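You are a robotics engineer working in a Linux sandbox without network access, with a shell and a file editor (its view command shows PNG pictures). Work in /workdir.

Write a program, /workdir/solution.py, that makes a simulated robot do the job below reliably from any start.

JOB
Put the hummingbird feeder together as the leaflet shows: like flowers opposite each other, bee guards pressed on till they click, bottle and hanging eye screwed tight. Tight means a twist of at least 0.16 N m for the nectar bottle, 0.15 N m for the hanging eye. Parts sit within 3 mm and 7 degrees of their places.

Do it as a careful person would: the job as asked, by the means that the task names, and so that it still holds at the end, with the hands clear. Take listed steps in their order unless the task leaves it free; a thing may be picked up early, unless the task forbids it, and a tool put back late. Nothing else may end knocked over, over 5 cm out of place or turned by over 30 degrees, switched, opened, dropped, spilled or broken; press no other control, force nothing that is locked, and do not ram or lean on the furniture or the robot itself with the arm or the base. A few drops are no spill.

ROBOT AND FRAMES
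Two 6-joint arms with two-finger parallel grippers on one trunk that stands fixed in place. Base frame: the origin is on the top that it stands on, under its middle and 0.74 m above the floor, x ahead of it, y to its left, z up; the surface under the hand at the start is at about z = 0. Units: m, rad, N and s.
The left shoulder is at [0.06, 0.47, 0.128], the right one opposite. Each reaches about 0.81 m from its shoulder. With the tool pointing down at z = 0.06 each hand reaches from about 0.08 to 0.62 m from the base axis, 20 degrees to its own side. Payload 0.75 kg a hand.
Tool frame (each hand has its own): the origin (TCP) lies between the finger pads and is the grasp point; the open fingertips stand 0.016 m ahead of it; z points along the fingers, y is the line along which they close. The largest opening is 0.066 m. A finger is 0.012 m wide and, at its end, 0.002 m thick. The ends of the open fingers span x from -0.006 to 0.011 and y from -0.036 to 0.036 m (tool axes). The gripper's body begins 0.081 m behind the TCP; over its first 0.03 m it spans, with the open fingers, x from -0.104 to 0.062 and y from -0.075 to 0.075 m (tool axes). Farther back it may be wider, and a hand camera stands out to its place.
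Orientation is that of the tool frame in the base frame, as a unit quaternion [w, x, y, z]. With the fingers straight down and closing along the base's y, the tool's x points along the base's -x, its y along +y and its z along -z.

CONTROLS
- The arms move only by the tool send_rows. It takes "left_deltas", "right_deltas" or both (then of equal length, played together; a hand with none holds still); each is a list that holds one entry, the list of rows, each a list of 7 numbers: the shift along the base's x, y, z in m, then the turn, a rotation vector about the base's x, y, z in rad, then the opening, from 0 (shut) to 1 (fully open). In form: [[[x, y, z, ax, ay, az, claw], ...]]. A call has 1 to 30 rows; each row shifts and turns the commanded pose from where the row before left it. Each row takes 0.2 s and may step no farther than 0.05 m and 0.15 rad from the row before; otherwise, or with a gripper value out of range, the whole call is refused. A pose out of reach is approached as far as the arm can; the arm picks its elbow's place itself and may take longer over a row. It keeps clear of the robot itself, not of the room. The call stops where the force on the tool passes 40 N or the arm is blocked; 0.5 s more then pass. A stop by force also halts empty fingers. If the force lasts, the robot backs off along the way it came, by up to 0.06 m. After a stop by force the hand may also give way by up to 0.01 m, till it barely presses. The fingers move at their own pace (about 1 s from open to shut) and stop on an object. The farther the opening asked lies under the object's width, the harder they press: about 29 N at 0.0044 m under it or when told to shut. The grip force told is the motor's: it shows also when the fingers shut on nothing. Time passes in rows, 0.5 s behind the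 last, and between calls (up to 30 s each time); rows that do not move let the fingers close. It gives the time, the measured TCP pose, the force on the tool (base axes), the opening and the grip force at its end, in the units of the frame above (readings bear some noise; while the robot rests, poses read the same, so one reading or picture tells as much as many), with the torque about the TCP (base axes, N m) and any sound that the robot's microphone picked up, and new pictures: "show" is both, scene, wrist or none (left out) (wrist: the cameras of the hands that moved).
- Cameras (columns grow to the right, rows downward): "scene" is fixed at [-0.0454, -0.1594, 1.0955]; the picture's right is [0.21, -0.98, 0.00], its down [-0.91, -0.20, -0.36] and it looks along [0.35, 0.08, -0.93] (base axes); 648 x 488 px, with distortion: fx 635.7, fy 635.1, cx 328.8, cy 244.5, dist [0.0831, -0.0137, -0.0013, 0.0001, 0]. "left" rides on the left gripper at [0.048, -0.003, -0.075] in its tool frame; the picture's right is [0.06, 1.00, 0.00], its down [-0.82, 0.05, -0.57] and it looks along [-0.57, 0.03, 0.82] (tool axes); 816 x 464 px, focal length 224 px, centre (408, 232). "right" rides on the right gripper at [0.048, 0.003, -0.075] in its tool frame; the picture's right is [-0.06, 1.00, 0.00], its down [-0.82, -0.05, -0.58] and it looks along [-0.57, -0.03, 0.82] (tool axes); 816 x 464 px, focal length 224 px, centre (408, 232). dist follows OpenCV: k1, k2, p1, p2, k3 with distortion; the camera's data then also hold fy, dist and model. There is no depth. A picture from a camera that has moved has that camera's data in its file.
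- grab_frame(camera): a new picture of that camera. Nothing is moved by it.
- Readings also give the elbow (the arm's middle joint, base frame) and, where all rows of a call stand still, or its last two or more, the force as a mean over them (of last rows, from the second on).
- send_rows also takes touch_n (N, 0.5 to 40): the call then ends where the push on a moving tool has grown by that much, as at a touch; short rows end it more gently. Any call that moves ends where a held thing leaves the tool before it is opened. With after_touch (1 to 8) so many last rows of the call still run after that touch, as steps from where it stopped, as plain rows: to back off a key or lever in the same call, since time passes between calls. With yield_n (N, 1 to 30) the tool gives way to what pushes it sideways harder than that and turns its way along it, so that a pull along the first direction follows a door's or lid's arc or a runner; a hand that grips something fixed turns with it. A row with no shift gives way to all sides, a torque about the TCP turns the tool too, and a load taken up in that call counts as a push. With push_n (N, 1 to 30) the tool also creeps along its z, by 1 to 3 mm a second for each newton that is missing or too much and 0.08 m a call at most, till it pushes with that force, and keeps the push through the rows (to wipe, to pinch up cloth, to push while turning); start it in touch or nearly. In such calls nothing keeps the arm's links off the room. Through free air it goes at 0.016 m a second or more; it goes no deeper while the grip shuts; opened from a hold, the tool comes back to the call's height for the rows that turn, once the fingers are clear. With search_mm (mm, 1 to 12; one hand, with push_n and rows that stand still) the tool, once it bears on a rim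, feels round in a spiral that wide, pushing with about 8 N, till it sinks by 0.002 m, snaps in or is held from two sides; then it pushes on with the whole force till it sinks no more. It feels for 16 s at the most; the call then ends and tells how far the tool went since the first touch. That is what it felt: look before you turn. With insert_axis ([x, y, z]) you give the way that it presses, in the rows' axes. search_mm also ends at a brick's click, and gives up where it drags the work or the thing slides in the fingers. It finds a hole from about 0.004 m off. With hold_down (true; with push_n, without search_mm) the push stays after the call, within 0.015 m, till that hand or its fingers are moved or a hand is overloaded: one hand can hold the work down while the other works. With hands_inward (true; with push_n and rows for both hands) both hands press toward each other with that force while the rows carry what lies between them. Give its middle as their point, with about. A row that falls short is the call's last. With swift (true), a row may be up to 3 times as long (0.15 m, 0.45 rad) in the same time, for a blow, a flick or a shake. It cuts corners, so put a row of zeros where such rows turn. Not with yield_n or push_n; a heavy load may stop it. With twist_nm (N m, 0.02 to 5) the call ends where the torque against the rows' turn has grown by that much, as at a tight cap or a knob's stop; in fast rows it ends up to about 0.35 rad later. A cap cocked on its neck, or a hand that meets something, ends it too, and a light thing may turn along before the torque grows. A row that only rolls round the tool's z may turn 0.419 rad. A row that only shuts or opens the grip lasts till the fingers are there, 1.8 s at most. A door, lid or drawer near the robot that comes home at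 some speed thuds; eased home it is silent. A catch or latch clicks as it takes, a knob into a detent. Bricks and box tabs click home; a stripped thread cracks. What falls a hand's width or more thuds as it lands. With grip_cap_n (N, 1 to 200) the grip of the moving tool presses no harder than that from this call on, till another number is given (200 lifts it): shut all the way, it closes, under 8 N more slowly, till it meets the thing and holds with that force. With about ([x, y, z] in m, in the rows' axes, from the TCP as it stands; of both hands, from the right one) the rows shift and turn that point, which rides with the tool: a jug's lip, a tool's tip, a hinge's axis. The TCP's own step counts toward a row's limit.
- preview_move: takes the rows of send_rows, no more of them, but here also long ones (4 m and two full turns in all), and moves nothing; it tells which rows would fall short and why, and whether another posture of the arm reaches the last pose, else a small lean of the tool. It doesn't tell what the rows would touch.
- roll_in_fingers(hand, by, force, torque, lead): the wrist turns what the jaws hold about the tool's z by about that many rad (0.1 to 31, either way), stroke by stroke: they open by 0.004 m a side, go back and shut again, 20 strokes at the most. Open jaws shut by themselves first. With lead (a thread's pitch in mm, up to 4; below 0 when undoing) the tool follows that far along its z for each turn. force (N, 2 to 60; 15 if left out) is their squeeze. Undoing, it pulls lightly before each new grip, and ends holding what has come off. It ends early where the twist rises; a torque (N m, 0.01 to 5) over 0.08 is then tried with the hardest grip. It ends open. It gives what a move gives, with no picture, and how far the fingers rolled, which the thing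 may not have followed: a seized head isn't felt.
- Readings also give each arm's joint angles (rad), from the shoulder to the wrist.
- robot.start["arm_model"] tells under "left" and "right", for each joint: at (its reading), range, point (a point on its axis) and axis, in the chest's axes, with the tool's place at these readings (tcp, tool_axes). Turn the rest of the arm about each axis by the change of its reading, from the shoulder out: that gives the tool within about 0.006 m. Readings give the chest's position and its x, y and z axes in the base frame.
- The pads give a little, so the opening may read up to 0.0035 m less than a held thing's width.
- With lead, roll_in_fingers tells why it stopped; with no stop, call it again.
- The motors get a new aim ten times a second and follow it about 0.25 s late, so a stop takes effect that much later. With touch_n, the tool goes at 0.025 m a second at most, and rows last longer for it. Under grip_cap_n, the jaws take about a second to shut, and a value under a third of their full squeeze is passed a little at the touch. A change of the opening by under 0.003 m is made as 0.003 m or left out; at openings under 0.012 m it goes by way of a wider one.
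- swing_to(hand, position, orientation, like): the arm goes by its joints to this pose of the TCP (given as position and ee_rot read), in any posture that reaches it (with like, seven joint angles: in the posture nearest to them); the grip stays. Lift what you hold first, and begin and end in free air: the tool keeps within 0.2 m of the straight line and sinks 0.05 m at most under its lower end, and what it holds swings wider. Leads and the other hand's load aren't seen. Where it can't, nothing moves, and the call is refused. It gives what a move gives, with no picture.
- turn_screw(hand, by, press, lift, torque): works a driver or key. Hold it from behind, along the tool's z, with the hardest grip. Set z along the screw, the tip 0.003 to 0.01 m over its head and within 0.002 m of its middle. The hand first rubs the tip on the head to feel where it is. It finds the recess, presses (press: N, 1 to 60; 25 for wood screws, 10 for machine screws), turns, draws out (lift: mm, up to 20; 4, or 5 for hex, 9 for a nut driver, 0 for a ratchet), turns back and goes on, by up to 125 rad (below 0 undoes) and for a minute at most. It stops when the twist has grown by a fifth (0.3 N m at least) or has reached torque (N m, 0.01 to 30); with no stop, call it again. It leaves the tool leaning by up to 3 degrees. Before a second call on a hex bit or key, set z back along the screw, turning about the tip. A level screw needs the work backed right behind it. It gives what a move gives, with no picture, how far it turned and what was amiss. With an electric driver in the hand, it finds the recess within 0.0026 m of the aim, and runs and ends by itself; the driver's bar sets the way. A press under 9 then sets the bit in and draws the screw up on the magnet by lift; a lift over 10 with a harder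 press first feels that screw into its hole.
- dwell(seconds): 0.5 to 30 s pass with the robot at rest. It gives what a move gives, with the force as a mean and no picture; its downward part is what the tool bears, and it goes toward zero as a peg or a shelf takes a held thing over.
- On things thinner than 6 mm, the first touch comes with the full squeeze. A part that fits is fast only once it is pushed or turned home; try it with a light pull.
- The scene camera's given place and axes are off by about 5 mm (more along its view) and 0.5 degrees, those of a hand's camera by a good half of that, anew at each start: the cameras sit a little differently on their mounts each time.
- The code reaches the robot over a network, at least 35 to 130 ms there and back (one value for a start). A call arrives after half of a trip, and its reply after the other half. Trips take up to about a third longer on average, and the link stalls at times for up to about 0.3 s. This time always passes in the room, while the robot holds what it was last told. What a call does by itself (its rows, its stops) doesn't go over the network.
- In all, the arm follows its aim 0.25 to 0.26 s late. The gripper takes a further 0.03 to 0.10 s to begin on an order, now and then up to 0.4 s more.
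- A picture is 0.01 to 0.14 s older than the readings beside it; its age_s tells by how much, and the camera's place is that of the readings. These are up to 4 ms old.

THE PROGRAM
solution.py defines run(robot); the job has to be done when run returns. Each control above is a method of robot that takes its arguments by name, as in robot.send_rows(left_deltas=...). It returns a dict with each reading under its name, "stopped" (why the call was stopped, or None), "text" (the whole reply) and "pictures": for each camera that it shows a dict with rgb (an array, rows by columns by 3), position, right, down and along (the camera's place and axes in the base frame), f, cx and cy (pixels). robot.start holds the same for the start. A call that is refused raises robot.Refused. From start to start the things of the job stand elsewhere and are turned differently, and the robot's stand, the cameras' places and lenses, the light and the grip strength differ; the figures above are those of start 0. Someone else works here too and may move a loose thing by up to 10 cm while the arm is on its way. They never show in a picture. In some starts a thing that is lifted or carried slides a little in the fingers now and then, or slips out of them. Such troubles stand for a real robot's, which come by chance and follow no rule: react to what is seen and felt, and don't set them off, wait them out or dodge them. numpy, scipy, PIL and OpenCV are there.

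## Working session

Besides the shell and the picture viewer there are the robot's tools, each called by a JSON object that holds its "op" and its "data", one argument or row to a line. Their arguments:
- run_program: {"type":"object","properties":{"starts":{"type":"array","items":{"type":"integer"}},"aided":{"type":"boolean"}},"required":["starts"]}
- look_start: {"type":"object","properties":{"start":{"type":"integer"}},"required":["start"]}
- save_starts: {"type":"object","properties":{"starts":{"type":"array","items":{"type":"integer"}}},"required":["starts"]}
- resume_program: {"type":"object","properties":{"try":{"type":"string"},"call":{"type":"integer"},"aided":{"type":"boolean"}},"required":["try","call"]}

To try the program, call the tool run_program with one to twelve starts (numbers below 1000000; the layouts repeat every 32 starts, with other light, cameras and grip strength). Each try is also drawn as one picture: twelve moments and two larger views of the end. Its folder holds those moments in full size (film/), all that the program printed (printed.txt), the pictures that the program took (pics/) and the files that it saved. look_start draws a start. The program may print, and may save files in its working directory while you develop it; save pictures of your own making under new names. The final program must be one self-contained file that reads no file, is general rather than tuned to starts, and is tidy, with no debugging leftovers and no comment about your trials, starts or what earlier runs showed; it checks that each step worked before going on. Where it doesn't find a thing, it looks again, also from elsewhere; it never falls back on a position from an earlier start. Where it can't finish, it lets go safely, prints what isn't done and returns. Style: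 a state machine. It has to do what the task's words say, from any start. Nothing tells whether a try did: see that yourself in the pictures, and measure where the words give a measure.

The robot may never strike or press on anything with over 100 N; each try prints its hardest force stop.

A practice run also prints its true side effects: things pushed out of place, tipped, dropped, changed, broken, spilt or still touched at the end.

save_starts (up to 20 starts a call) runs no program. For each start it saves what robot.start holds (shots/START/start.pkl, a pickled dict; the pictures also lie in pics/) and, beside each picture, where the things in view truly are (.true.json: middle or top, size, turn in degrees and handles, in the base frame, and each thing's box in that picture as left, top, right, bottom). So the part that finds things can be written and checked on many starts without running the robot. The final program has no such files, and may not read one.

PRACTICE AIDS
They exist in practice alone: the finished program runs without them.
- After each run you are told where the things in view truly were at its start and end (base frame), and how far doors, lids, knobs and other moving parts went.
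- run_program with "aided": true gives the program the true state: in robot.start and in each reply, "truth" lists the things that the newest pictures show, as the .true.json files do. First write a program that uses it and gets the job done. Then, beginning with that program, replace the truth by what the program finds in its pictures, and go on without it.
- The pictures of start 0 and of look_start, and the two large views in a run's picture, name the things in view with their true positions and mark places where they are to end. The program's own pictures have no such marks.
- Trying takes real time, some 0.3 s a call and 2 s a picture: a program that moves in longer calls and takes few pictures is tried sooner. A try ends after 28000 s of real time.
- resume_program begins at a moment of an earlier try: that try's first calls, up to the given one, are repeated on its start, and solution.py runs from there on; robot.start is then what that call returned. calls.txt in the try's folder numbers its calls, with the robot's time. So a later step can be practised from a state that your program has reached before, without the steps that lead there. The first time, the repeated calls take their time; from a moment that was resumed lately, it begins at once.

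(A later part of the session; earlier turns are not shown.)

```bash
cd /workdir/runs; awk '/TAKE bottle.* 47\./{p=1} p' 026_start26/log.txt | cut -c1-150 | head -32; grep -E "survey|TROUBLE" 026_start27/log.txt | cut -c1-220 | head -6; grep -B6 -A3 "cannot reach" 026_start24/log.txt | cut -c1-150 | head -24
```

```text
#332 TAKE bottle right score 5.2 [ 123.4 -166.2] -> [ 306.9 -105.8   47. ] tilts 0 0
#334      fit cap 1.00/86 [1.5 0.4 0.1] [ 0.   0.  -0.1]
#334   seen [ 124.8 -165.8] T(119 -166 z0 yaw-172 tilt0)
#336      fit cap 1.00/101 [0.2 0.2 0.2] [ 0.  -0.  -3.4]
#336   seen [ 125.  -165.6] T(119 -166 z0 yaw-172 tilt0)
#337     settled 1 [-0.8  0.4 -0.4]
#341      fit glossy red 0.41/186 [1.6 0.1 0.3] [-0.2 -0.7  0. ]
#341      fit glossy red 0.11/247 [0.5 0.5 2.1] [-0.5 -0.5  0.9]
#341      fit glossy red 0.28/137 [0.2 0.1 0.2] [ 0.   0.1 -0. ]
#341      fit glossy red 0.04/269 [ 0.  -0.   0.6] [-0.  -0.9 -0.2]
#341      fit glossy red 0.32/131 [-0.3  0.   1. ] [ 0.   0.6 -0.1]
#341      fit glossy red 0.05/274 [ 0.6 -0.2  1. ] [-0.  -1.  -0.3]
#341      fit glossy red 0.09/139 [ 0.2 -0.1  0.4] [0.2 1.2 0.4]
#341      fit glossy red 0.08/223 [ 0.8 -0.2  0.8] [ 0.  -0.1 -0.6]
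#341      fit glossy red 0.00/145 [0. 0. 0.] [0. 0. 0.]
#341   held [-3.1 -0.2 -0.9] w 0.0557 29.7 T(119 -166 z24 yaw-172 tilt1)
#343      fit glossy red 0.64/181 [0.2 0.9 0.1] [ 0.3  0.1 -0.1]
#343      fit base 1.00/104 [0.  0.4 1.3] [ 0.  -0.  -0.1]
#349     settled 6 [-0.2 -0.  -1. ]
#350      fit glossy red 0.67/182 [ 2.9  1.3 -2.6] [ 0.4 -1.3  0.1]
#350      fit base 1.00/101 [-0.2 -0.   1.5] [ 0.  -0.   0.1]
#352     settled 2 [-0.   0.  -0.7]
#355     down 3 [-0.   1.1 -5.8] short 3.4 12.7
#356      fit glossy red 0.69/169 [-0.3 -0.1 -3.6] [-0.2  0.4 -0. ]
#356     slipped True [-0.4  0.   3.6] 0
#357 TROUBLE the bottle has slipped in the fingers
#359    ! stopped in row 30 (right hand): the force on the tool passed its limit at 40 N (the readings are from after the stop); the commanded pose is
#359 TROUBLE the right arm was stopped: stopped in row 30 (right hand): the force on the tool passed its limit at 40 N (the readings are from after th
#389 TROUBLE the base is not to be seen
#418 survey bas(137 -175) ant(544 -282) han(473 1 lying)
#424 survey bas(170 -138) ant(545 -281) han(474 2 lying)
#450 TROUBLE the base is not to be seen
#65 survey bas(208 -80) per(234 299) bot(466 -87 lying) ant(471 -274) pin(354 56) pin(215 -247) whi(243 -378) whi(119 -289) bee(356 -327) bee(302 -347) bee(325 -236) han(436 58 lying)
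#74 survey bas(208 -80) per(234 299) bot(466 -87 lying) ant(472 -275) pin(354 56) pin(215 -247) whi(243 -378) whi(119 -289) bee(356 -327) bee(302 -347) bee(325 -236) han(436 58 lying)
#100 survey bas(208 -80) per(234 299) bot(466 -87 lying) ant(472 -275) pin(354 56) pin(215 -247) whi(243 -378) whi(119 -288) bee(356 -328) bee(302 -347) bee(325 -236) han(436 58 lying)
#128 TROUBLE the white flower is not where it was
#158 survey bas(207 -79) bot(467 -88 lying) ant(471 -274) pin(353 56) pin(215 -247) whi(242 -378) whi(169 -226) bee(356 -327) bee(323 -235) bee(301 -347) han(436 58 lying)
#166 survey bas(208 -80) bot(467 -88 lying) ant(472 -274) pin(215 -247) pin(353 56) whi(242 -378) whi(169 -226) bee(356 -327) bee(323 -235) bee(301 -347) han(436 58 lying)
#327     bear 10 [ 168.  -116.3   77.2] roll 2.29 lag 0.001 [-1.1  0.3 12.2] 0.05 0.0
#328     bear 15 [ 168.4 -116.2   76.9] roll 2.30 lag -0.002 [ 0.4  4.2 19.2] -0.02 0.0
#329    ! heard: snap
#329     bear 20 [ 168.  -116.4   76.1] roll 2.30 lag -0.000 [ 1.6  9.6 24.1] -0.04 0.0
#330     bear 0 [ 168.  -116.3   76.3] roll 2.30 lag -0.003 [ 3.3  7.2 -1.4] 0.03 0.0
#331 TAKE bottle right score 2.9 [431.9 -36.8] -> [ 305. -195.    0.] tilts 5 85
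#331 TROUBLE the right arm cannot reach [ 0.43  -0.038  0.087]
#361 survey bas(168 -66) bot(431 -37 lying) ant(580 -297) han(439 111 lying)
#361 TAKE bottle right score 3.4 [431.9 -37.8] -> [ 305. -210.    0.] tilts 5 95
#363      fit glass 0.77/168 [ 0.2  5.9 -1.9] [-0.1  0.2 -0.1]
#363   seen [432.2 -32. ] T(433 -32 z-1 yaw22 tilt91)
#363 TROUBLE the right arm cannot reach [ 0.458 -0.022  0.088]
#392 survey bas(169 -57) bot(431 -37 lying) ant(581 -297) han(439 111 lying)
#392 TAKE bottle right score 2.4 [431.8 -37.1] -> [ 350. -255.    0.] tilts 5 85
#392 TROUBLE the right arm cannot reach [ 0.43  -0.038  0.087]
#421 survey bas(168 -60) bot(431 -35 lying) ant(581 -297) han(439 111 lying)
#421 TAKE bottle right score 6.6 [431.3 -35.5] -> [ 332.  -260.1   29. ] tilts 30 30
#423      fit glass 0.83/183 [-2.1  2.7 -1.2] [-0.   0.1 -0.6]
```

View /workdir/runs/026_start27/film.png

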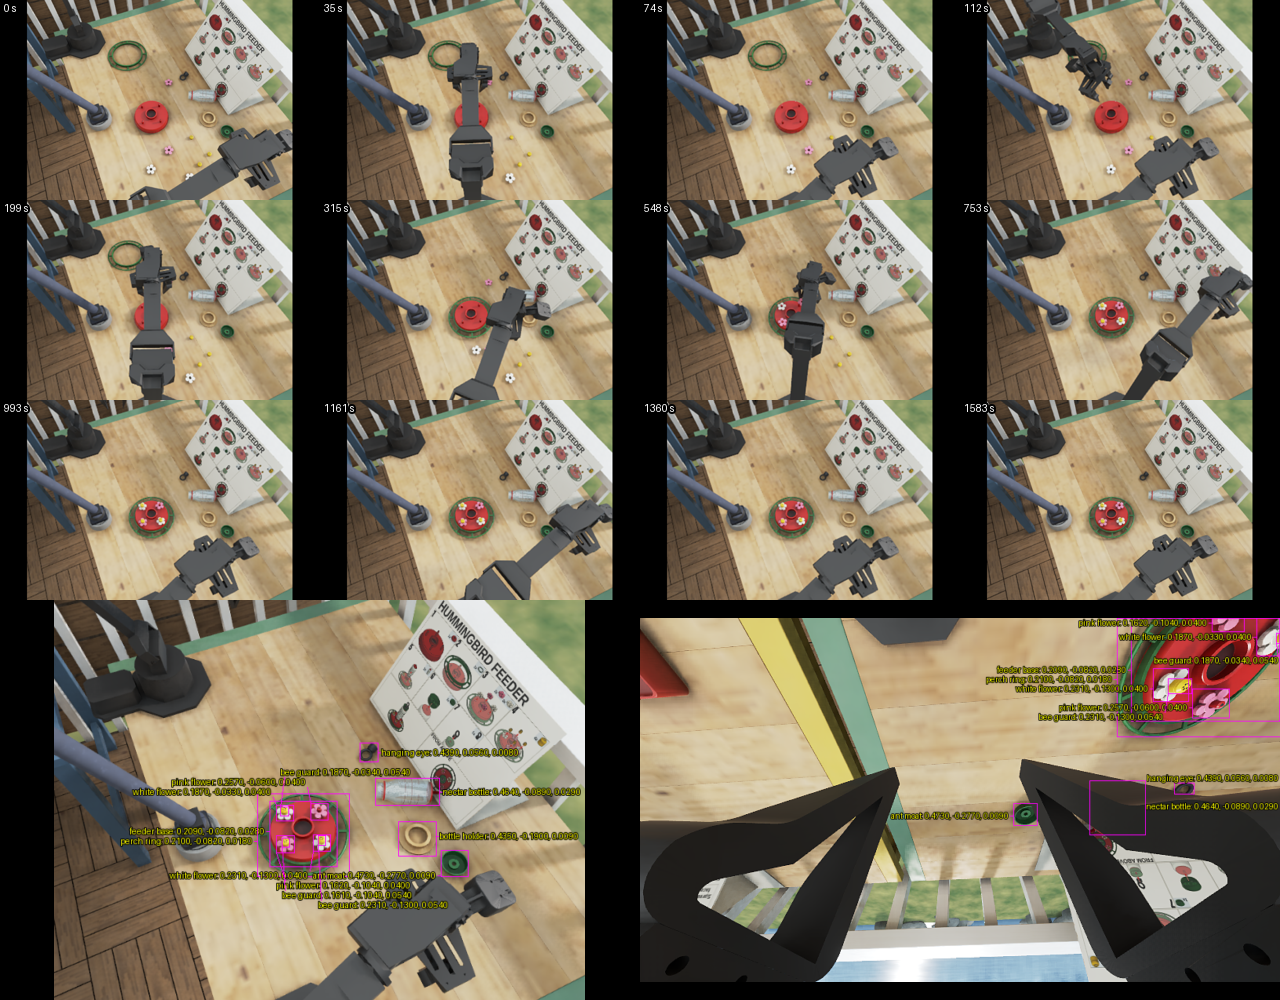

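```bash
cd /workdir; wc -l src/*.py; cat src/70_mounting.py
```

```text
    97 src/10_geometry.py
   221 src/20_vision.py
    70 src/30_parts.py
   100 src/32_kinds.py
    49 src/35_room.py
   310 src/40_arm.py
   213 src/45_finding.py
    97 src/50_calibration.py
   214 src/55_scene.py
   287 src/60_handling.py
   327 src/70_mounting.py
    95 src/80_machine.py
  2080 total


# ----------------------------------------------------------------- mounting

RING_SEAT, RING_RELEASE, OVER_BASE = 0.012, 0.0325, 0.038
FLOWER_SEAT, GUARD_REST, GUARD_SEAT, GUARD_HEIGHT, BOTTLE_SEAT = 0.034, 0.048, 0.046, 0.0145, 0.034
MOAT_SEAT, STUD_END = BOTTLE_SEAT + CAP_TOP, BOTTLE_SEAT + STUD_TOP
EYE_SEAT = MOAT_SEAT + HUB_TOP
PROBES = np.array([[0, 0, 0], [0, 0, 0], [1, 0, 0], [-1, 0, 0], [0, 1, 0], [0, -1, 0]]) * 0.0013
SEATED = [0.001, 0.001, 0.004, 0.05, 0.05, 0.1]
ROLL_END = 2.7
Thread = collections.namedtuple("Thread", "seat pitch length period")
THREADS = {NECTAR_BOTTLE: Thread(BOTTLE_SEAT, 0.003, 26, 0.01), HANGING_EYE: Thread(EYE_SEAT, 0.0012, 45, math.pi)}
TIGHT = 0.33


class Mounting:
    """Puts the parts on the base. Each method makes one move and checks it."""

    def __init__(self, scene, handling):
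        self.scene, self.handling, self.base, self.arm = scene, handling, scene.base, scene.right

    def plan(self, part, spots, leans=(0.0,), arms=None, spins=every(24)):
        """A move that brings the part to one of these spots on the base; one that is out of reach is brought nearer."""
        def bonus(hand, spot):
            """The camera is to face the base's middle; for a thread the wrist is to have room to roll on."""
            if part.kind in THREADS:
                return -0.5 * self.arm.joints_for(hand)[5] if self.arm.ease(hand) > 0 else NEVER
            return 0.8 * unit(-self.base.pose[:2, :2] @ spot[:2]) @ hand[:2, 0]

        def goals(grasp):
            poses = [(self.base.pose @ frame(spot, about_z(spin)), spot) for spot in spots for spin in spins]
            return [(bonus(pose @ grasp, spot), pose) for pose, spot in poses]

        move = self.handling.plan(part, arms or [self.arm], leans, goals, self.base.whole) if part.upright else None
        if move is None:
            self.handling.prepare(part)
        return move

    def locate(self, view, spot, mark=None, origin=None):
        """Where the picture has a spot of the base; a mark is a shape close to the spot, at origin on the base."""
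        if self.scene.mounted(NECTAR_BOTTLE):
            found = fit(view, mark, self.base.pose @ frame(origin), [0.005, 0.005, 0.0005] + [0.001] * 3, WIDE)
            if not found.good(0.45, 12):
                raise Trouble("the bottle's stud is not where it was")
            return carry(found.pose, spot - origin)
        found = self.scene.fit_base(view, self.base.pose)
        if not found.good(0.45, 60):
            raise Trouble("the base is not where it was")
        self.scene.note(self.base, levelled(found.pose))
        close = fit_holes(view, mark, found.pose @ frame(origin), 0.006) if mark else Fit(None)
        if not close.good(0.7, 12):
            return carry(found.pose, spot)
        seen = carry(close.pose, spot - origin)
        self.scene.note(self.base, on_table(*self.base.place, heading(seen - carry(found.pose, UP * spot[2])) - heading(spot)))
        return seen

    def insert(self, move, spot, entry, enough, mark=None, origin=None, peek=0.0, hover=0.004):
        """Lines the held part up over a spot of the base and lowers it in, at least enough; gives the spot as it was seen."""
        def off(target):
            return (arm.pose @ move.held)[:3, 3] - target

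        arm, name = move.arm, move.part.kind.name
        for attempt, probe in enumerate(PROBES):
            aside = -(move.goal @ move.grasp)[:3, 0] * (peek + 0.004 * (attempt % 2) * (peek > 0))
            arm.travel(move.hand_for(carry(self.base.pose, spot) + UP * 0.02 + aside))
            for _ in range(1 if mark else 2):
                target = self.locate(self.handling.look_in_hand(move, 0.001), spot, mark, origin) + probe
                if (arm.pose @ move.held)[2, 2] < math.cos(0.22):
                    raise Trouble(f"the {name} sits askew in the fingers")
                if norm(off(target)[:2]) > 0.0007 or off(target)[2] > hover + 0.004:
                    arm.settle(move.hand_for(target + UP * hover), point=move.held[:3, 3])
            above = arm.pose
            arm.descend(shifted(above, -UP * (off(target)[2] + entry)), 0.002)
            depth, slipped = -off(target)[2], self.handling.slipped(move)
            if depth > enough and not slipped:
                return target
            arm.glide(shifted(above, UP * 0.01))
            if slipped:
                raise Trouble(f"the {name} has slipped in the fingers")
            if depth < -0.0045:
                raise Trouble(f"something is in the {name}'s way")
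        raise Trouble(f"the {name} does not go in")

    def slip_on(self, move, spot, seat, mark, origin, peek):
        """Takes a part, slides it down over the pin that ends at the spot and lets it go on its seat."""
        self.handling.take(move)
        target = self.insert(move, spot, 0.008, 0.0065, mark, origin, peek)
        hand = move.hand_for(target + UP * (seat + 0.001 - spot[2]))
        move.arm.descend(hand, 0.003, 0.002)
        if move.arm.pose[2, 3] > hand[2, 3] + 0.005:
            move.arm.glide(move.hand_for(target + UP * 0.01))
            raise Trouble(f"the {move.part.kind.name} does not slide down")
        self.release(move, frame([*spot[:2], seat], levelled(inverse(self.base.pose) @ move.goal)[:3, :3]), True)

    def sits(self, arm, part):
        """Whether a picture shows the part level on its seat, measured against the base where that is in view."""
        view, pose = arm.look(), part.pose
        if part.kind is BEE_GUARD:
            return fit_holes(view, SIEVE, pose, 0.005).good(0.7)
        base = self.scene.fit_base(view, self.base.pose)
        if base.good(0.45, 60):
            pose = base.pose @ part.seat
        if part.kind is PERCH_RING:
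            view = view.without(ROUND_BASE.solids, pose @ inverse(part.seat))
        spins = every(3) / 5 if part.kind in ON_SPOUTS else [0.0]
        shape = CLOSE_EYE if part.kind is HANGING_EYE else part.shape
        found = max((fit(view, shape, pose @ frame(axes=about_z(spin)), SEATED, (8, 5, 3, 2)) for spin in spins),
                    key=lambda option: option.agreement)
        return found.good(0.42) and found.pose[2, 3] - pose[2, 3] < 0.006 and found.pose[2, 2] > math.cos(0.12)

    def release(self, move, seat, fast, aside=None):
        """Lets go of a part and checks that it sits there, if need be with a second look from higher up."""
        arm, part = move.arm, move.part
        self.handling.let_go(move, self.base.pose @ seat, aside)
        self.scene.mount(part, seat)
        if not self.sits(arm, part):
            arm.glide(shifted(arm.pose, UP * 0.015), 0.01)
            if not self.sits(arm, part):
                raise Trouble(f"the {part.kind.name} does not sit on its place")
        part.fast = fast

    def hand_over(self, spot):
        """A pose with the fingertips at a spot of the base and the camera towards the base's middle."""
        top = carry(self.base.pose, spot)
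        hands = [frame(top, hand_axes(yaw)) @ frame(-TIP) for yaw in every(24)]
        return max(hands, key=lambda hand: self.handling.comfort(self.arm, hand, 0.0, self.base.whole)
                   + unit(self.base.place - top[:2]) @ hand[:2, 0])

    def inspect(self, part):
        """Looks again at a part that did not seem to sit; gives whether it does."""
        self.scene.use(self.arm)
        self.arm.opening = FULL_OPENING
        for height in (0.04, 0.07):
            if not part.fast:
                self.arm.travel(self.hand_over(part.seat[:3, 3] + UP * (height + max(0.04 - part.seat[2, 3], 0.0))))
                if not self.scene.mounted(NECTAR_BOTTLE):
                    self.locate(self.arm.look(), UP)
                part.fast = self.sits(self.arm, part)
        return part.fast

    def recheck(self, part):
        if not self.inspect(part):
            raise Trouble(f"the {part.kind.name} still does not sit on its place")

    def ring(self, ring):
        """The ring is let go with the fingertips just over the base, and brushed outwards so that it cannot hang on it."""
        move = self.plan(ring, [UP * RING_RELEASE], SMALL_LEANS[:7], self.scene.arms, every(8))
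        if move:
            arm = move.arm
            self.handling.take(move)
            arm.travel(shifted(move.goal @ inverse(move.held), UP * 0.032))
            spin = inverse(levelled(self.base.pose)) @ move.goal
            for height in (0.013, 0.0):
                centre = self.locate(self.handling.look_in_hand(move), UP * OVER_BASE)
                hand = frame(centre, (self.base.pose @ spin)[:3, :3]) @ inverse(move.held)
                lowest = carry(hand, np.vstack(fingers(arm.width)))[:, 2].min()
                arm.settle(shifted(hand, UP * (height + centre[2] - lowest)), 0.001)
            self.release(move, frame(UP * RING_SEAT, spin[:3, :3]), True, 0.007 * unit((hand[:3, 3] - centre) * [1, 1, 0]))

    def brush(self, ring):
        """Pushes the wall of a ring that hangs on the base's shoulder outwards, one side after the other."""
        for side in circle(0.058, OVER_BASE, count=4):
            if self.inspect(ring):
                return
            hand, outwards = self.hand_over(side), self.base.pose[:3, :2] @ unit(side[:2]) * 0.012
            self.arm.opening = 0.0
            self.arm.travel(shifted(hand, UP * 0.025))
            self.arm.grip(0.0)
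            for shift in (0.0, outwards, outwards + UP * 0.03):
                self.arm.glide(shifted(hand, shift), 0.003)
        self.recheck(ring)

    def flower(self, flower):
        """Like flowers go on opposite spouts."""
        taken = {round(heading(other.seat[:3, 3]) / (math.pi / 2) - 0.5) % 4: other.kind
                 for other in self.scene.mounted(PINK_FLOWER, WHITE_FLOWER)}
        spouts = [k for k in range(4) if k not in taken and taken.get((k + 2) % 4, flower.kind) is flower.kind
                  and flower.kind not in (taken.get((k + 1) % 4), taken.get((k + 3) % 4))]
        move = self.plan(flower, [SPOUTS[k] + UP * SPOUT_TOP for k in spouts], SMALL_LEANS[:5])
        if move:
            spot = (inverse(self.base.pose) @ move.goal)[:3, 3]
            self.slip_on(move, spot, FLOWER_SEAT, SPOUT, spot * [1, 1, 0], 0.019)

    def guard(self, guard):
        """A guard slides down its spout by itself once its mouth is over the tip."""
        spouts = [spout for spout in SPOUTS
                  if all(norm(other.seat[:2, 3] - spout[:2]) > 0.01 for other in self.scene.mounted(BEE_GUARD))]
        move = self.plan(guard, [spout + UP * SPOUT_TOP for spout in spouts], SMALL_LEANS[:5])
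        if move:
            spot = (inverse(self.base.pose) @ move.goal)[:3, 3]
            clicks = self.scene.link.clicks
            self.handling.take(move)
            self.insert(move, spot, 0.006, 0.0033, SPOUT, spot * [1, 1, 0], 0.013)
            clicked = self.scene.link.clicks > clicks
            self.release(move, frame([*spot[:2], GUARD_SEAT if clicked else GUARD_REST]), clicked)

    def press(self, guard):
        """Presses a guard with the shut fingertips, harder and harder, till it clicks."""
        arm, spot, clicks = self.arm, guard.seat[:3, 3] + UP * GUARD_HEIGHT, self.scene.link.clicks
        self.scene.use(arm)
        arm.opening = 0.0
        for probe in PROBES[1:5]:
            hand, top = self.hand_over(spot), carry(self.base.pose, spot)
            arm.travel(shifted(hand, UP * 0.015 - hand[:3, 0] * 0.01))
            arm.grip(0.0, 40)
            hand = shifted(hand, self.locate(arm.look(), spot, SIEVE, guard.seat[:3, 3]) - top + 0.6 * probe)
            arm.settle(shifted(hand, UP * 0.003), 0.001)
            for push in (4, 10, 15, 20, 25, 29, 33):
                stopped = arm.bear(arm.solve(hand), push)
                guard.fast, sunk = self.scene.link.clicks > clicks, arm.pose[2, 3] < hand[2, 3] - 0.006
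                if guard.fast or stopped or sunk:
                    break
            arm.anchor()
            arm.bear(arm.solve(hand), 0)
            arm.glide(shifted(hand, UP * 0.025))
            if guard.fast:
                guard.seat[2, 3] = GUARD_SEAT
                return
            if sunk:
                break
        raise Trouble("a bee guard has not clicked")

    def bottle(self, bottle):
        spot = UP * COLLAR_TOP
        move = self.plan(bottle, [spot])
        if move:
            self.handling.take(move)
            self.insert(move, spot, 0.004, 0.0022, hover=0.006)
            self.screw(move)

    def moat(self, moat):
        spot = UP * STUD_END
        move = self.plan(moat, [spot])
        if move:
            self.slip_on(move, spot, MOAT_SEAT, CAP, UP * BOTTLE_SEAT, 0.032)

    def eye(self, eye):
        spot = UP * STUD_END
        move = self.plan(eye, [spot])
        if move:
            self.handling.take(move)
            for _ in range(3):
                self.insert(move, spot, 0.004, 0.002, STUD, UP * BOTTLE_SEAT, 0.018)
                if self.catches(move):
                    self.screw(move)
                    return
            raise Trouble("the hanging eye does not catch its thread")

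    def catches(self, move):
        """Gives the eye its first turn, about its own axis; gives whether the feeder then follows a light pull."""
        arm, hand, moat = self.arm, self.arm.pose, self.scene.mounted(ANT_MOAT)[0]
        foot, rolls = frame((hand @ move.held)[:3, 3]), np.linspace(0, ROLL_END - arm.joints[5], 5)
        path = [foot @ frame(axes=about_z(-roll)) @ inverse(foot) @ hand for roll in rolls]
        arm.must(arm.through([arm.bearing(arm.solve(pose), 9) for pose in path]), free=False)
        hand, gaps = arm.pose, []
        for rise in (0.0, 0.01):
            arm.glide(shifted(hand, UP * rise), 0.003)
            seen = fit(arm.look(), MOAT, moat.pose, [0.005, 0.005, 0.008, 0.02, 0.02, 0.001], WIDE)
            gaps.append(arm.pose[2, 3] - seen.pose[2, 3])
        caught = seen.good(0.3) and gaps[1] - gaps[0] < 0.005
        arm.glide(hand if caught else shifted(hand, UP * 0.025), 0.003)
        return caught

    def screw_again(self, part):
        """Takes a new grip on a part that is on its thread but not yet tight."""
        grasps = [grasp for grasp in part.grip.grasps(part.pose, 0.0) if self.arm.ease(part.pose @ grasp) > 0.05]
        if not grasps:
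            raise Trouble(f"the {part.kind.name} is out of reach")
        move = Move(0.0, self.arm, part, min(grasps, key=lambda grasp: self.arm.solve(part.pose @ grasp)[5]), part.pose)
        self.handling.seize(move)
        self.screw(move)

    def screw(self, move):
        """Turns the held part down its thread with the wrist, taking a new grip after each stroke, and tightens it."""
        arm, part, thread = self.arm, move.part, THREADS[move.part.kind]
        foot = (arm.pose @ move.held)[:3, 3]
        hand, travel, turned = frame([*foot[:2], 0.0], arm.pose[:3, :3]), max(foot[2] - thread.seat, 0.0), 0.0
        lowest, lead, tight = arm.pose[2, 3] - travel, thread.pitch / (2 * math.pi), False
        self.scene.note(self.base, on_table(*foot[:2], heading(self.base.pose[:3, 0])))

        def joints(height, roll):
            return np.r_[arm.solve(shifted(hand, UP * height))[:5], roll]

        while not tight and turned < 1.5 * thread.length:
            height, start = arm.pose[2, 3], arm.joints[5]
            arm.bear(joints(height, start), 9)
            stopped = arm.bear(joints(height - lead * (ROLL_END - start), ROLL_END), 9, twist_nm=0.1)
            arm.anchor()
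            height, roll, self.handling.carrying = arm.pose[2, 3], arm.joints[5], None
            turned += max(roll - start, 0.5)
            self.scene.mount(part, frame(UP * thread.seat, levelled(inverse(self.base.pose) @ arm.pose @ move.held)[:3, :3]))
            if stopped or turned > thread.length:
                tight = self.tighten(joints(height, roll))
            if not tight:
                roll = arm.joints[5]
                back = (roll + ROLL_END) % thread.period - ROLL_END if roll > -ROLL_END else roll
                self.regrip(move, joints(height, roll), joints(lowest + max(travel - lead * turned, 0.0), back))
        self.release(move, part.seat, tight)
        if not tight:
            raise Trouble(f"the {part.kind.name} is not screwed tight")

    def regrip(self, move, q, anew):
        self.arm.bear(q, 0)
        self.arm.grip(max(move.grip.opening, 0.046))
        self.arm.bear(anew, 0)
        self.arm.grip(0.0)
        self.handling.check_grip(move)

    def tighten(self, q):
        """Turns on till the wrist lags by the twist wanted, pressing so that the base does not turn along."""
        arm, tight = self.arm, False
        for push in (16, 21, 25):
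            q[5] = arm.joints[5]
            arm.bear(q, push)
            for _ in range(8):
                q[5] += 0.012
                stopped = arm.bear(q, push)
                tight = (arm.aim[5] - arm.joints[5]) * STIFFNESS[5] > TIGHT
                if tight or stopped:
                    break
            if tight or stopped:
                break
        arm.anchor()
        q[5] = arm.joints[5]
        arm.bear(q, 0)
        return tight
```

```bash
cd /workdir; cat src/55_scene.py src/32_kinds.py
```

```text
# -------------------------------------------------------------------- scene

LOOKOUTS = [(0.25, -0.41, -70), (0.43, -0.36, 0), (0.27, -0.27, 0), (0.39, -0.13, 0), (0.22, -0.07, 70), (0.16, -0.22, 170)]
FIXTURE_SOLIDS = [lathe([(radius, z) for z in np.linspace(0, min(top, 0.3), 8)], (x, y), 16) for x, y, radius, top in FIXTURES]
ANYHOW = [0.02, 0.02, 0.02, 0.05, 0.05, 0.05]
SWINGS = np.radians([12, -12, 24, -24, 36, -36, 50, -50])
NEARLY = [0.004, 0.004, 0.003, 0.005, 0.005, 0.04]


class Scene:
    """What is known of the parts, and the arms that look at them."""

    def __init__(self, robot):
        self.link, self.room, self.chance = Link(robot), Room(), np.random.default_rng(0)
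        self.left, self.right = self.arms = [Arm(self.link, self.room, side) for side in ("left", "right")]
        self.base, self.parts, self.tours = Part(FEEDER_BASE, np.eye(4)), [], 0

    def loose(self, *kinds):
        return [part for part in self.parts if part.kind in kinds and part.seat is None]

    def mounted(self, *kinds):
        return [part for part in self.base.riders if part.kind in kinds]

    def note(self, part, pose):
        part.pose = pose
        self.room.things[part] = part.kind.cylinders(pose)
        for rider in part.riders:
            self.note(rider, pose @ rider.seat)

    def mount(self, part, seat):
        if part.seat is None:
            self.base.riders.append(part)
        part.seat = seat
        self.note(part, self.base.pose @ seat)

    def lift(self, part):
        for lifted in part.whole:
            self.room.things.pop(lifted, None)

    def use(self, arm):
        """Sends the other arm home."""
        other = self.left if arm is self.right else self.right
        if norm((other.pose - other.home)[:3, 3]) > 0.08:
            other.travel(other.home)

    def tour(self):
        """Pictures of the whole table, each time from somewhat different places."""
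        shots = []
        for arm in self.arms:
            self.use(arm)
            arm.opening = FULL_OPENING
            for lookout in LOOKOUTS:
                x, y, yaw = lookout + self.chance.uniform(-1, 1, 3) * [0.025, 0.025, 30] * (self.tours > 0)
                poses = (frame([x, y * arm.sense, z], hand_axes(math.radians(yaw) * arm.sense)) for z in (0.22, 0.25, 0.28))
                pose = next((p for p in poses if arm.ease(p) > 0.02 and self.room.gap(arm.outline(p)) > 0.03), None)
                if pose is not None:
                    arm.travel(pose)
                    shots.append(arm.shoot())
        self.tours += 1
        return shots

    def overlook(self, place):
        """A picture from right above a place, in a list; it is empty if no camera gets there."""
        options = [(arm, frame([*place, z], hand_axes(yaw, pitch)) @ frame(-arm.seat[:3, 3]))
                   for pitch in (0.0, 0.3, 0.6) for z in (0.26, 0.32) for arm in self.arms[::-1] for yaw in every(12)]
        for arm, pose in options:
            if arm.ease(pose) > 0.1 and self.room.gap(arm.outline(pose)) > 0.03:
                self.use(arm)
                arm.travel(pose)
                return [arm.shoot()]
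        return []

    def overlook_all(self):
        """Pictures from above the things that may hide others."""
        places = [tall.place for tall in [self.base] + self.loose(NECTAR_BOTTLE, ANT_MOAT)] + [self.room.things["holder"][0][:2]]
        return [shot for place in places for shot in self.overlook(place)]

    def missing(self, *kinds):
        return sum(kind.count for kind in kinds) - len(self.loose(*kinds) + self.mounted(*kinds))

    def fit_base(self, view, guess, doubt=NEARLY, reaches=(10, 6, 4, 3, 2)):
        """Fits the base where the parts on it leave it in view."""
        def solids(*kinds):
            return [carry(part.seat, part.kind.skin) for part in self.mounted(*kinds)]

        view = view.without(solids(PINK_FLOWER, WHITE_FLOWER), guess, 4, STEMS)
        view = view.without(solids(BEE_GUARD, NECTAR_BOTTLE, ANT_MOAT, HANGING_EYE), guess, 4)
        shape = RINGED_BASE if self.mounted(PERCH_RING) else BASE
        found = fit(view, shape, guess, doubt, reaches)
        if found.good(0.3) and not found.good(0.85):
            others = [fit(view, shape, shifted(found.pose, UP * rise), doubt, (4, 3, 2)) for rise in (0.004, -0.004)]
            found = max([found] + others, key=lambda option: option.agreement * (1.0 if option is found else 0.9))
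        return found

    def find_base(self, view, doubt):
        """The best fit of the base anywhere in a picture, however it is turned."""
        best = Fit(self.base.pose)
        for guess in [self.base.pose] + BASE_PATTERN.proposals(view, 2):
            rough = fit(view, ROUND_BASE, frame(guess[:3, 3], self.base.pose[:3, :3]), doubt, (25, 16, 10, 6, 4))
            if rough.points:
                guess = spun_to_spouts(view, rough.pose, self.mounted(*ON_SPOUTS))
                best = max(best, self.fit_base(view, guess, doubt, (6, 4, 3, 2)), key=lambda found: found.merit)
        return best

    def place_base(self, views, doubt):
        best = max((self.find_base(view, doubt) for view in views), key=lambda found: found.agreement * found.merit)
        if not best.good(0.45, 60):
            raise Trouble("the base is not to be seen")
        self.note(self.base, levelled(best.pose))

    def calibrate(self, arm):
        """Calibrates an arm on the base; gives the pose from which it saw it best."""
        self.use(arm)
        calibration, posts = Calibration(arm), []
        for count, agreement in ((8, 0.72), (4, 0.68), (4, 0.6)):
            for pose in calibration.stations(self.base.pose, self.chance, count):
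                arm.travel(pose)
                view = arm.look()
                found = self.find_base(view, ANYHOW)
                if found.good(agreement, 100):
                    calibration.add(view, found)
                    self.note(self.base, calibration.solve().base)
                    posts.append((found.merit, pose))
            if len(posts) >= 7:
                calibration.measure_fingers()
                solution = calibration.solve()
                if solution.agreeing >= 7:
                    arm.calibrated = True
                    self.note(self.base, solution.base)
                    return max(posts, key=lambda post: post[0])[1]
        arm.zero, arm.seat = np.zeros(6), calibration.seat
        raise Trouble(f"the {arm.side} arm's pictures of the base do not agree")

    def calibrate_both(self):
        """Calibrates the arms, then makes them agree on the base once it has stood still for both."""
        x, y = self.base.place
        self.room.things["unseen"] = [(x, y, 0.5, 0.06)] + [(*spot[:2], 0.06, 0.15) for spot in circle(0.25, 0.0, (x, y), 14)]
        posts, places = {}, {}
        for arm in self.arms:
            posts[arm], places[arm] = self.calibrate(arm), self.base.pose
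        for arm in self.arms * 2:
            self.use(arm)
            arm.travel(posts[arm])
            self.place_base([arm.look()], ON_TABLE)
            if norm((self.base.pose - places[arm])[:2, 3]) < 0.004:
                break
            places[arm] = self.base.pose
        self.note(self.base, reconcile(places))
        del self.room.things["unseen"]

    def survey(self, views):
        """Finds the leaflet, the base, the loose parts and the bottle holder."""
        if "holder" not in self.room.things:
            self.room.put_leaflet(find_leaflet(views))
        views = [view.without([LEAFLET], self.room.panel, 4).without(FIXTURE_SOLIDS, np.eye(4)) for view in views]
        self.place_base(views, ON_TABLE)
        for part in self.loose(*LOOSE_KINDS):
            self.lift(part)
        self.parts = []
        for part in self.base.whole:
            views = [view.without([part.kind.skin], part.pose) for view in views]
        holder = self.room.things.pop("holder", None)
        for kind in LOOSE_KINDS:
            doubtful = [part for part in self.mounted(kind) if not part.fast]
            count = kind.count - len(self.mounted(kind)) + len(doubtful)
            for part in find_parts(views, kind, count, self.room) if count else ():
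                self.parts.append(part)
                self.note(part, part.pose)
                views = [view.without(kind.lying_shape.solids, part.pose) for view in views]
            if len(self.loose(kind) + self.mounted(kind)) > kind.count:
                self.base.riders.remove(doubtful[-1])
                self.lift(doubtful[-1])
        self.put_holder(holder[0][:2] if holder else None, views)

    def put_holder(self, place, views):
        """The holder is under a bottle that stands at first; while no bottle is seen, one is allowed for in it."""
        standing = [bottle for bottle in self.loose(NECTAR_BOTTLE) if bottle.upright]
        if place is None:
            place = standing[0].place if standing else find_holder(views)
        self.room.things["holder"] = [(*place, 0.04, 0.15 if self.missing(NECTAR_BOTTLE) else 0.017)]
        for bottle in standing:
            self.note(bottle, frame([*bottle.place, HOLDER_FLOOR * (norm(bottle.place - place) < 0.02)]))

    def sight(self, arm, part):
        """Looks at a part on the table, if need be also around its place, and notes where it is."""
        def away(found):
            return norm(Part(part.kind, found.pose).place - part.place)

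        view = arm.look()
        found = self.fit_base(view, part.pose, ON_TABLE, WIDE) if part is self.base else fit_close(view, part.kind, part.pose)
        if part in self.loose(*LOOSE_KINDS) and not found.good(0.55):
            others = [other for other in sightings(view, part.kind) if other.good(max(found.agreement + 0.15, 0.55))]
            found = min((other for other in others if away(other) < 0.03), key=away, default=found)
        if not found.good(0.35):
            raise Trouble(f"the {part.kind.name} is not where it was")
        self.note(part, levelled(found.pose) if part is self.base else found.pose)

    def in_hand(self, arm, part, held, view):
        """A part's pose in the hand, as the picture shows it; a small part may have swung about the pads."""
        def fitted(swing):
            guess = arm.pose @ frame(part.grip.pad, about_y(swing)) @ frame(-part.grip.pad) @ held
            if shape is GUARD and part.upright:
                return fit_holes(view, SIEVE, guess, 0.0025)
            return fit(view, shape, guess, doubt, (8, 4, 3, 2), arm.pose[:3, :3])

        shape = {CAP: BOTTLE, EYE: CLOSE_EYE}.get(part.shape, part.shape)
        doubt = [0.002, 0.001, 0.002, 0.04 if shape is RING else 0.01, 0.08 if shape is CLOSE_EYE else 0.04, 0.03]
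        found = self.fit_base(view, arm.pose @ held) if part is self.base else fitted(0.0)
        if part is not self.base and not found.good(0.6):
            other = max(map(fitted, SWINGS), key=lambda option: option.merit)
            found = other if other.good(max(found.agreement + 0.2, 0.6)) else found
        return inverse(arm.pose) @ found.pose if found.good(0.35) else held


TIP = np.array([0.0034, 0.0, 0.0152])


def every(count, first=0.0):
    return first + np.arange(count) * 2 * math.pi / count


class Grip:
    """Where the pads take a part (mm): its width there, the heights on it, and how far behind the fingertips."""

    def __init__(self, width, force, heights, depth, spins=None, aside=0.0, on_axis=False):
        self.width, self.force, self.spins = width * MM, force, spins
        self.spots = [np.array([0.0, y, z]) * MM for z in heights for y in sorted({aside, -aside})]
        self.pad = TIP * [not on_axis, 0, 1] - UP * depth * MM
        self.opening = min(self.width + 0.018, FULL_OPENING)

    def grasps(self, pose, lean):
        """Poses of the hand in the part's axes that close level."""
        spins = every(24, heading(pose[2, :2])) if self.spins is None else self.spins
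        return [frame(about_z(spin) @ spot, hand_axes(spin, lean)) @ frame(-self.pad)
                for spot in self.spots for spin in spins if abs(pose[2, :3] @ about_z(spin)[:, 1]) < 0.2]


class Kind:
    """A sort of part: its looks and grips, upright and lying, and the room it takes (discs of height and radius, mm).

    It may be let go at a tilt of up to slack and still stand; from its head it is turned to the tilt halfway.
    """

    def __init__(self, name, count, shape, discs, grip, lying_grip=None, lying_shape=None, studs=(), slack=0.0, halfway=1.53):
        self.name, self.count, self.shape, self.grip, self.slack, self.halfway = name, count, shape, grip, slack, halfway
        self.lying_shape, self.lying_grip = lying_shape or shape, lying_grip or grip
        self.discs = np.array([[0, 0, z * MM, r * MM] for z, r in discs] + list(studs))
        self.radius, self.middle = self.discs[:, 3].max(), UP * self.discs[:, 2].max() / 2
        self.hull = np.vstack([circle(r, z, (x, y), 8 if r < 0.05 else 16) for x, y, z, r in self.discs])
        self.skin = np.vstack(self.lying_shape.solids + [circle(r, z, (x, y)) for x, y, z, r in self.discs if r > 0.02 or z == 0])

    def shape_at(self, pose):
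        return self.shape if pose[2, 2] > 0.9 else self.lying_shape

    def cylinders(self, pose):
        lean = norm(pose[:2, 2])
        return [(x, y, radius, z + radius * lean)
                for (x, y, z), radius in zip(carry(pose, self.discs[:, :3]), self.discs[:, 3])]

    def resting(self, place, axes):
        """The pose with these axes that touches the table, with the part's middle over place."""
        return frame([*(place[:2] - axes[:2] @ self.middle), -(self.skin @ axes[2]).min()], axes)


FEEDER_BASE = Kind("base", 1, BASE, [(0, 70), (11, 76), (34, 72), (47, 23.5)], Grip(47, 40, [43], 6),
                   studs=[[*spout[:2], SPOUT_TOP, 0.004] for spout in SPOUTS])
PERCH_RING = Kind("perch ring", 1, RING, [(0, 78), (3, 100), (12, 78)], Grip(3.9, 40, [9], 3.5, every(8, math.pi / 8), 76.2))
PINK_FLOWER, WHITE_FLOWER = (Kind(f"{colour} flower", 2, FLOWERS[colour], [(0, 10.5), (12, 18)],
                                  Grip(35, 25, [8.6], 5.6, every(10, math.pi / 2)), halfway=1.25)
                             for colour in ("pink", "white"))
BEE_GUARD = Kind("bee guard", 4, GUARD, [(0, 7.85), (11, 7.85), (14.5, 4.2)], Grip(15.7, 40, [7], 5), slack=0.28)
NECTAR_BOTTLE = Kind("bottle", 1, CAP, [(0, 18), (17, 23), (48, 29), (70, 29), (91, 29), (112, 29), (122, 23), (141, 3.5)],
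                     Grip(58, 40, [100], 14, on_axis=True), Grip(58, 40, [80, 100, 60], 9), WHOLE_BOTTLE)
ANT_MOAT = Kind("ant moat", 1, MOAT, [(0, 23.4), (17.2, 27.7)], Grip(55.4, 15, [16], 10))
HANGING_EYE = Kind("hanging eye", 1, EYE, [(0, 11.4), (11.5, 11.4), (30.7, 17.5), (48, 5)],
                   Grip(7, 40, [42], 18, every(2), on_axis=True), Grip(35, 25, [30.7], 2.5, every(2, math.pi / 2)), slack=0.28)
LOOSE_KINDS = (PERCH_RING, NECTAR_BOTTLE, ANT_MOAT, PINK_FLOWER, WHITE_FLOWER, BEE_GUARD, HANGING_EYE)
ON_SPOUTS = (PINK_FLOWER, WHITE_FLOWER, BEE_GUARD)
FEEDER_GRIP = Grip(58, 40, [134], 14, on_axis=True)


class Part:
    """One part; seat is its pose in the base's axes once it is on, and it is fast once that is checked."""

    def __init__(self, kind, pose):
        self.kind, self.pose, self.seat, self.fast, self.riders = kind, pose, None, False, []

    @property
    def upright(self):
        return self.pose[2, 2] > 0.9

    @property
    def shape(self):
        return self.kind.shape_at(self.pose)

    @property
    def grip(self):
        if any(rider.kind is NECTAR_BOTTLE for rider in self.riders):
            return FEEDER_GRIP
        return self.kind.grip if self.upright else self.kind.lying_grip

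    @property
    def place(self):
        return carry(self.pose, self.kind.middle)[:2]

    @property
    def whole(self):
        return [self] + self.riders

    @property
    def hull(self):
        return np.vstack([self.kind.hull] + [carry(rider.seat, rider.kind.hull) for rider in self.riders])
```

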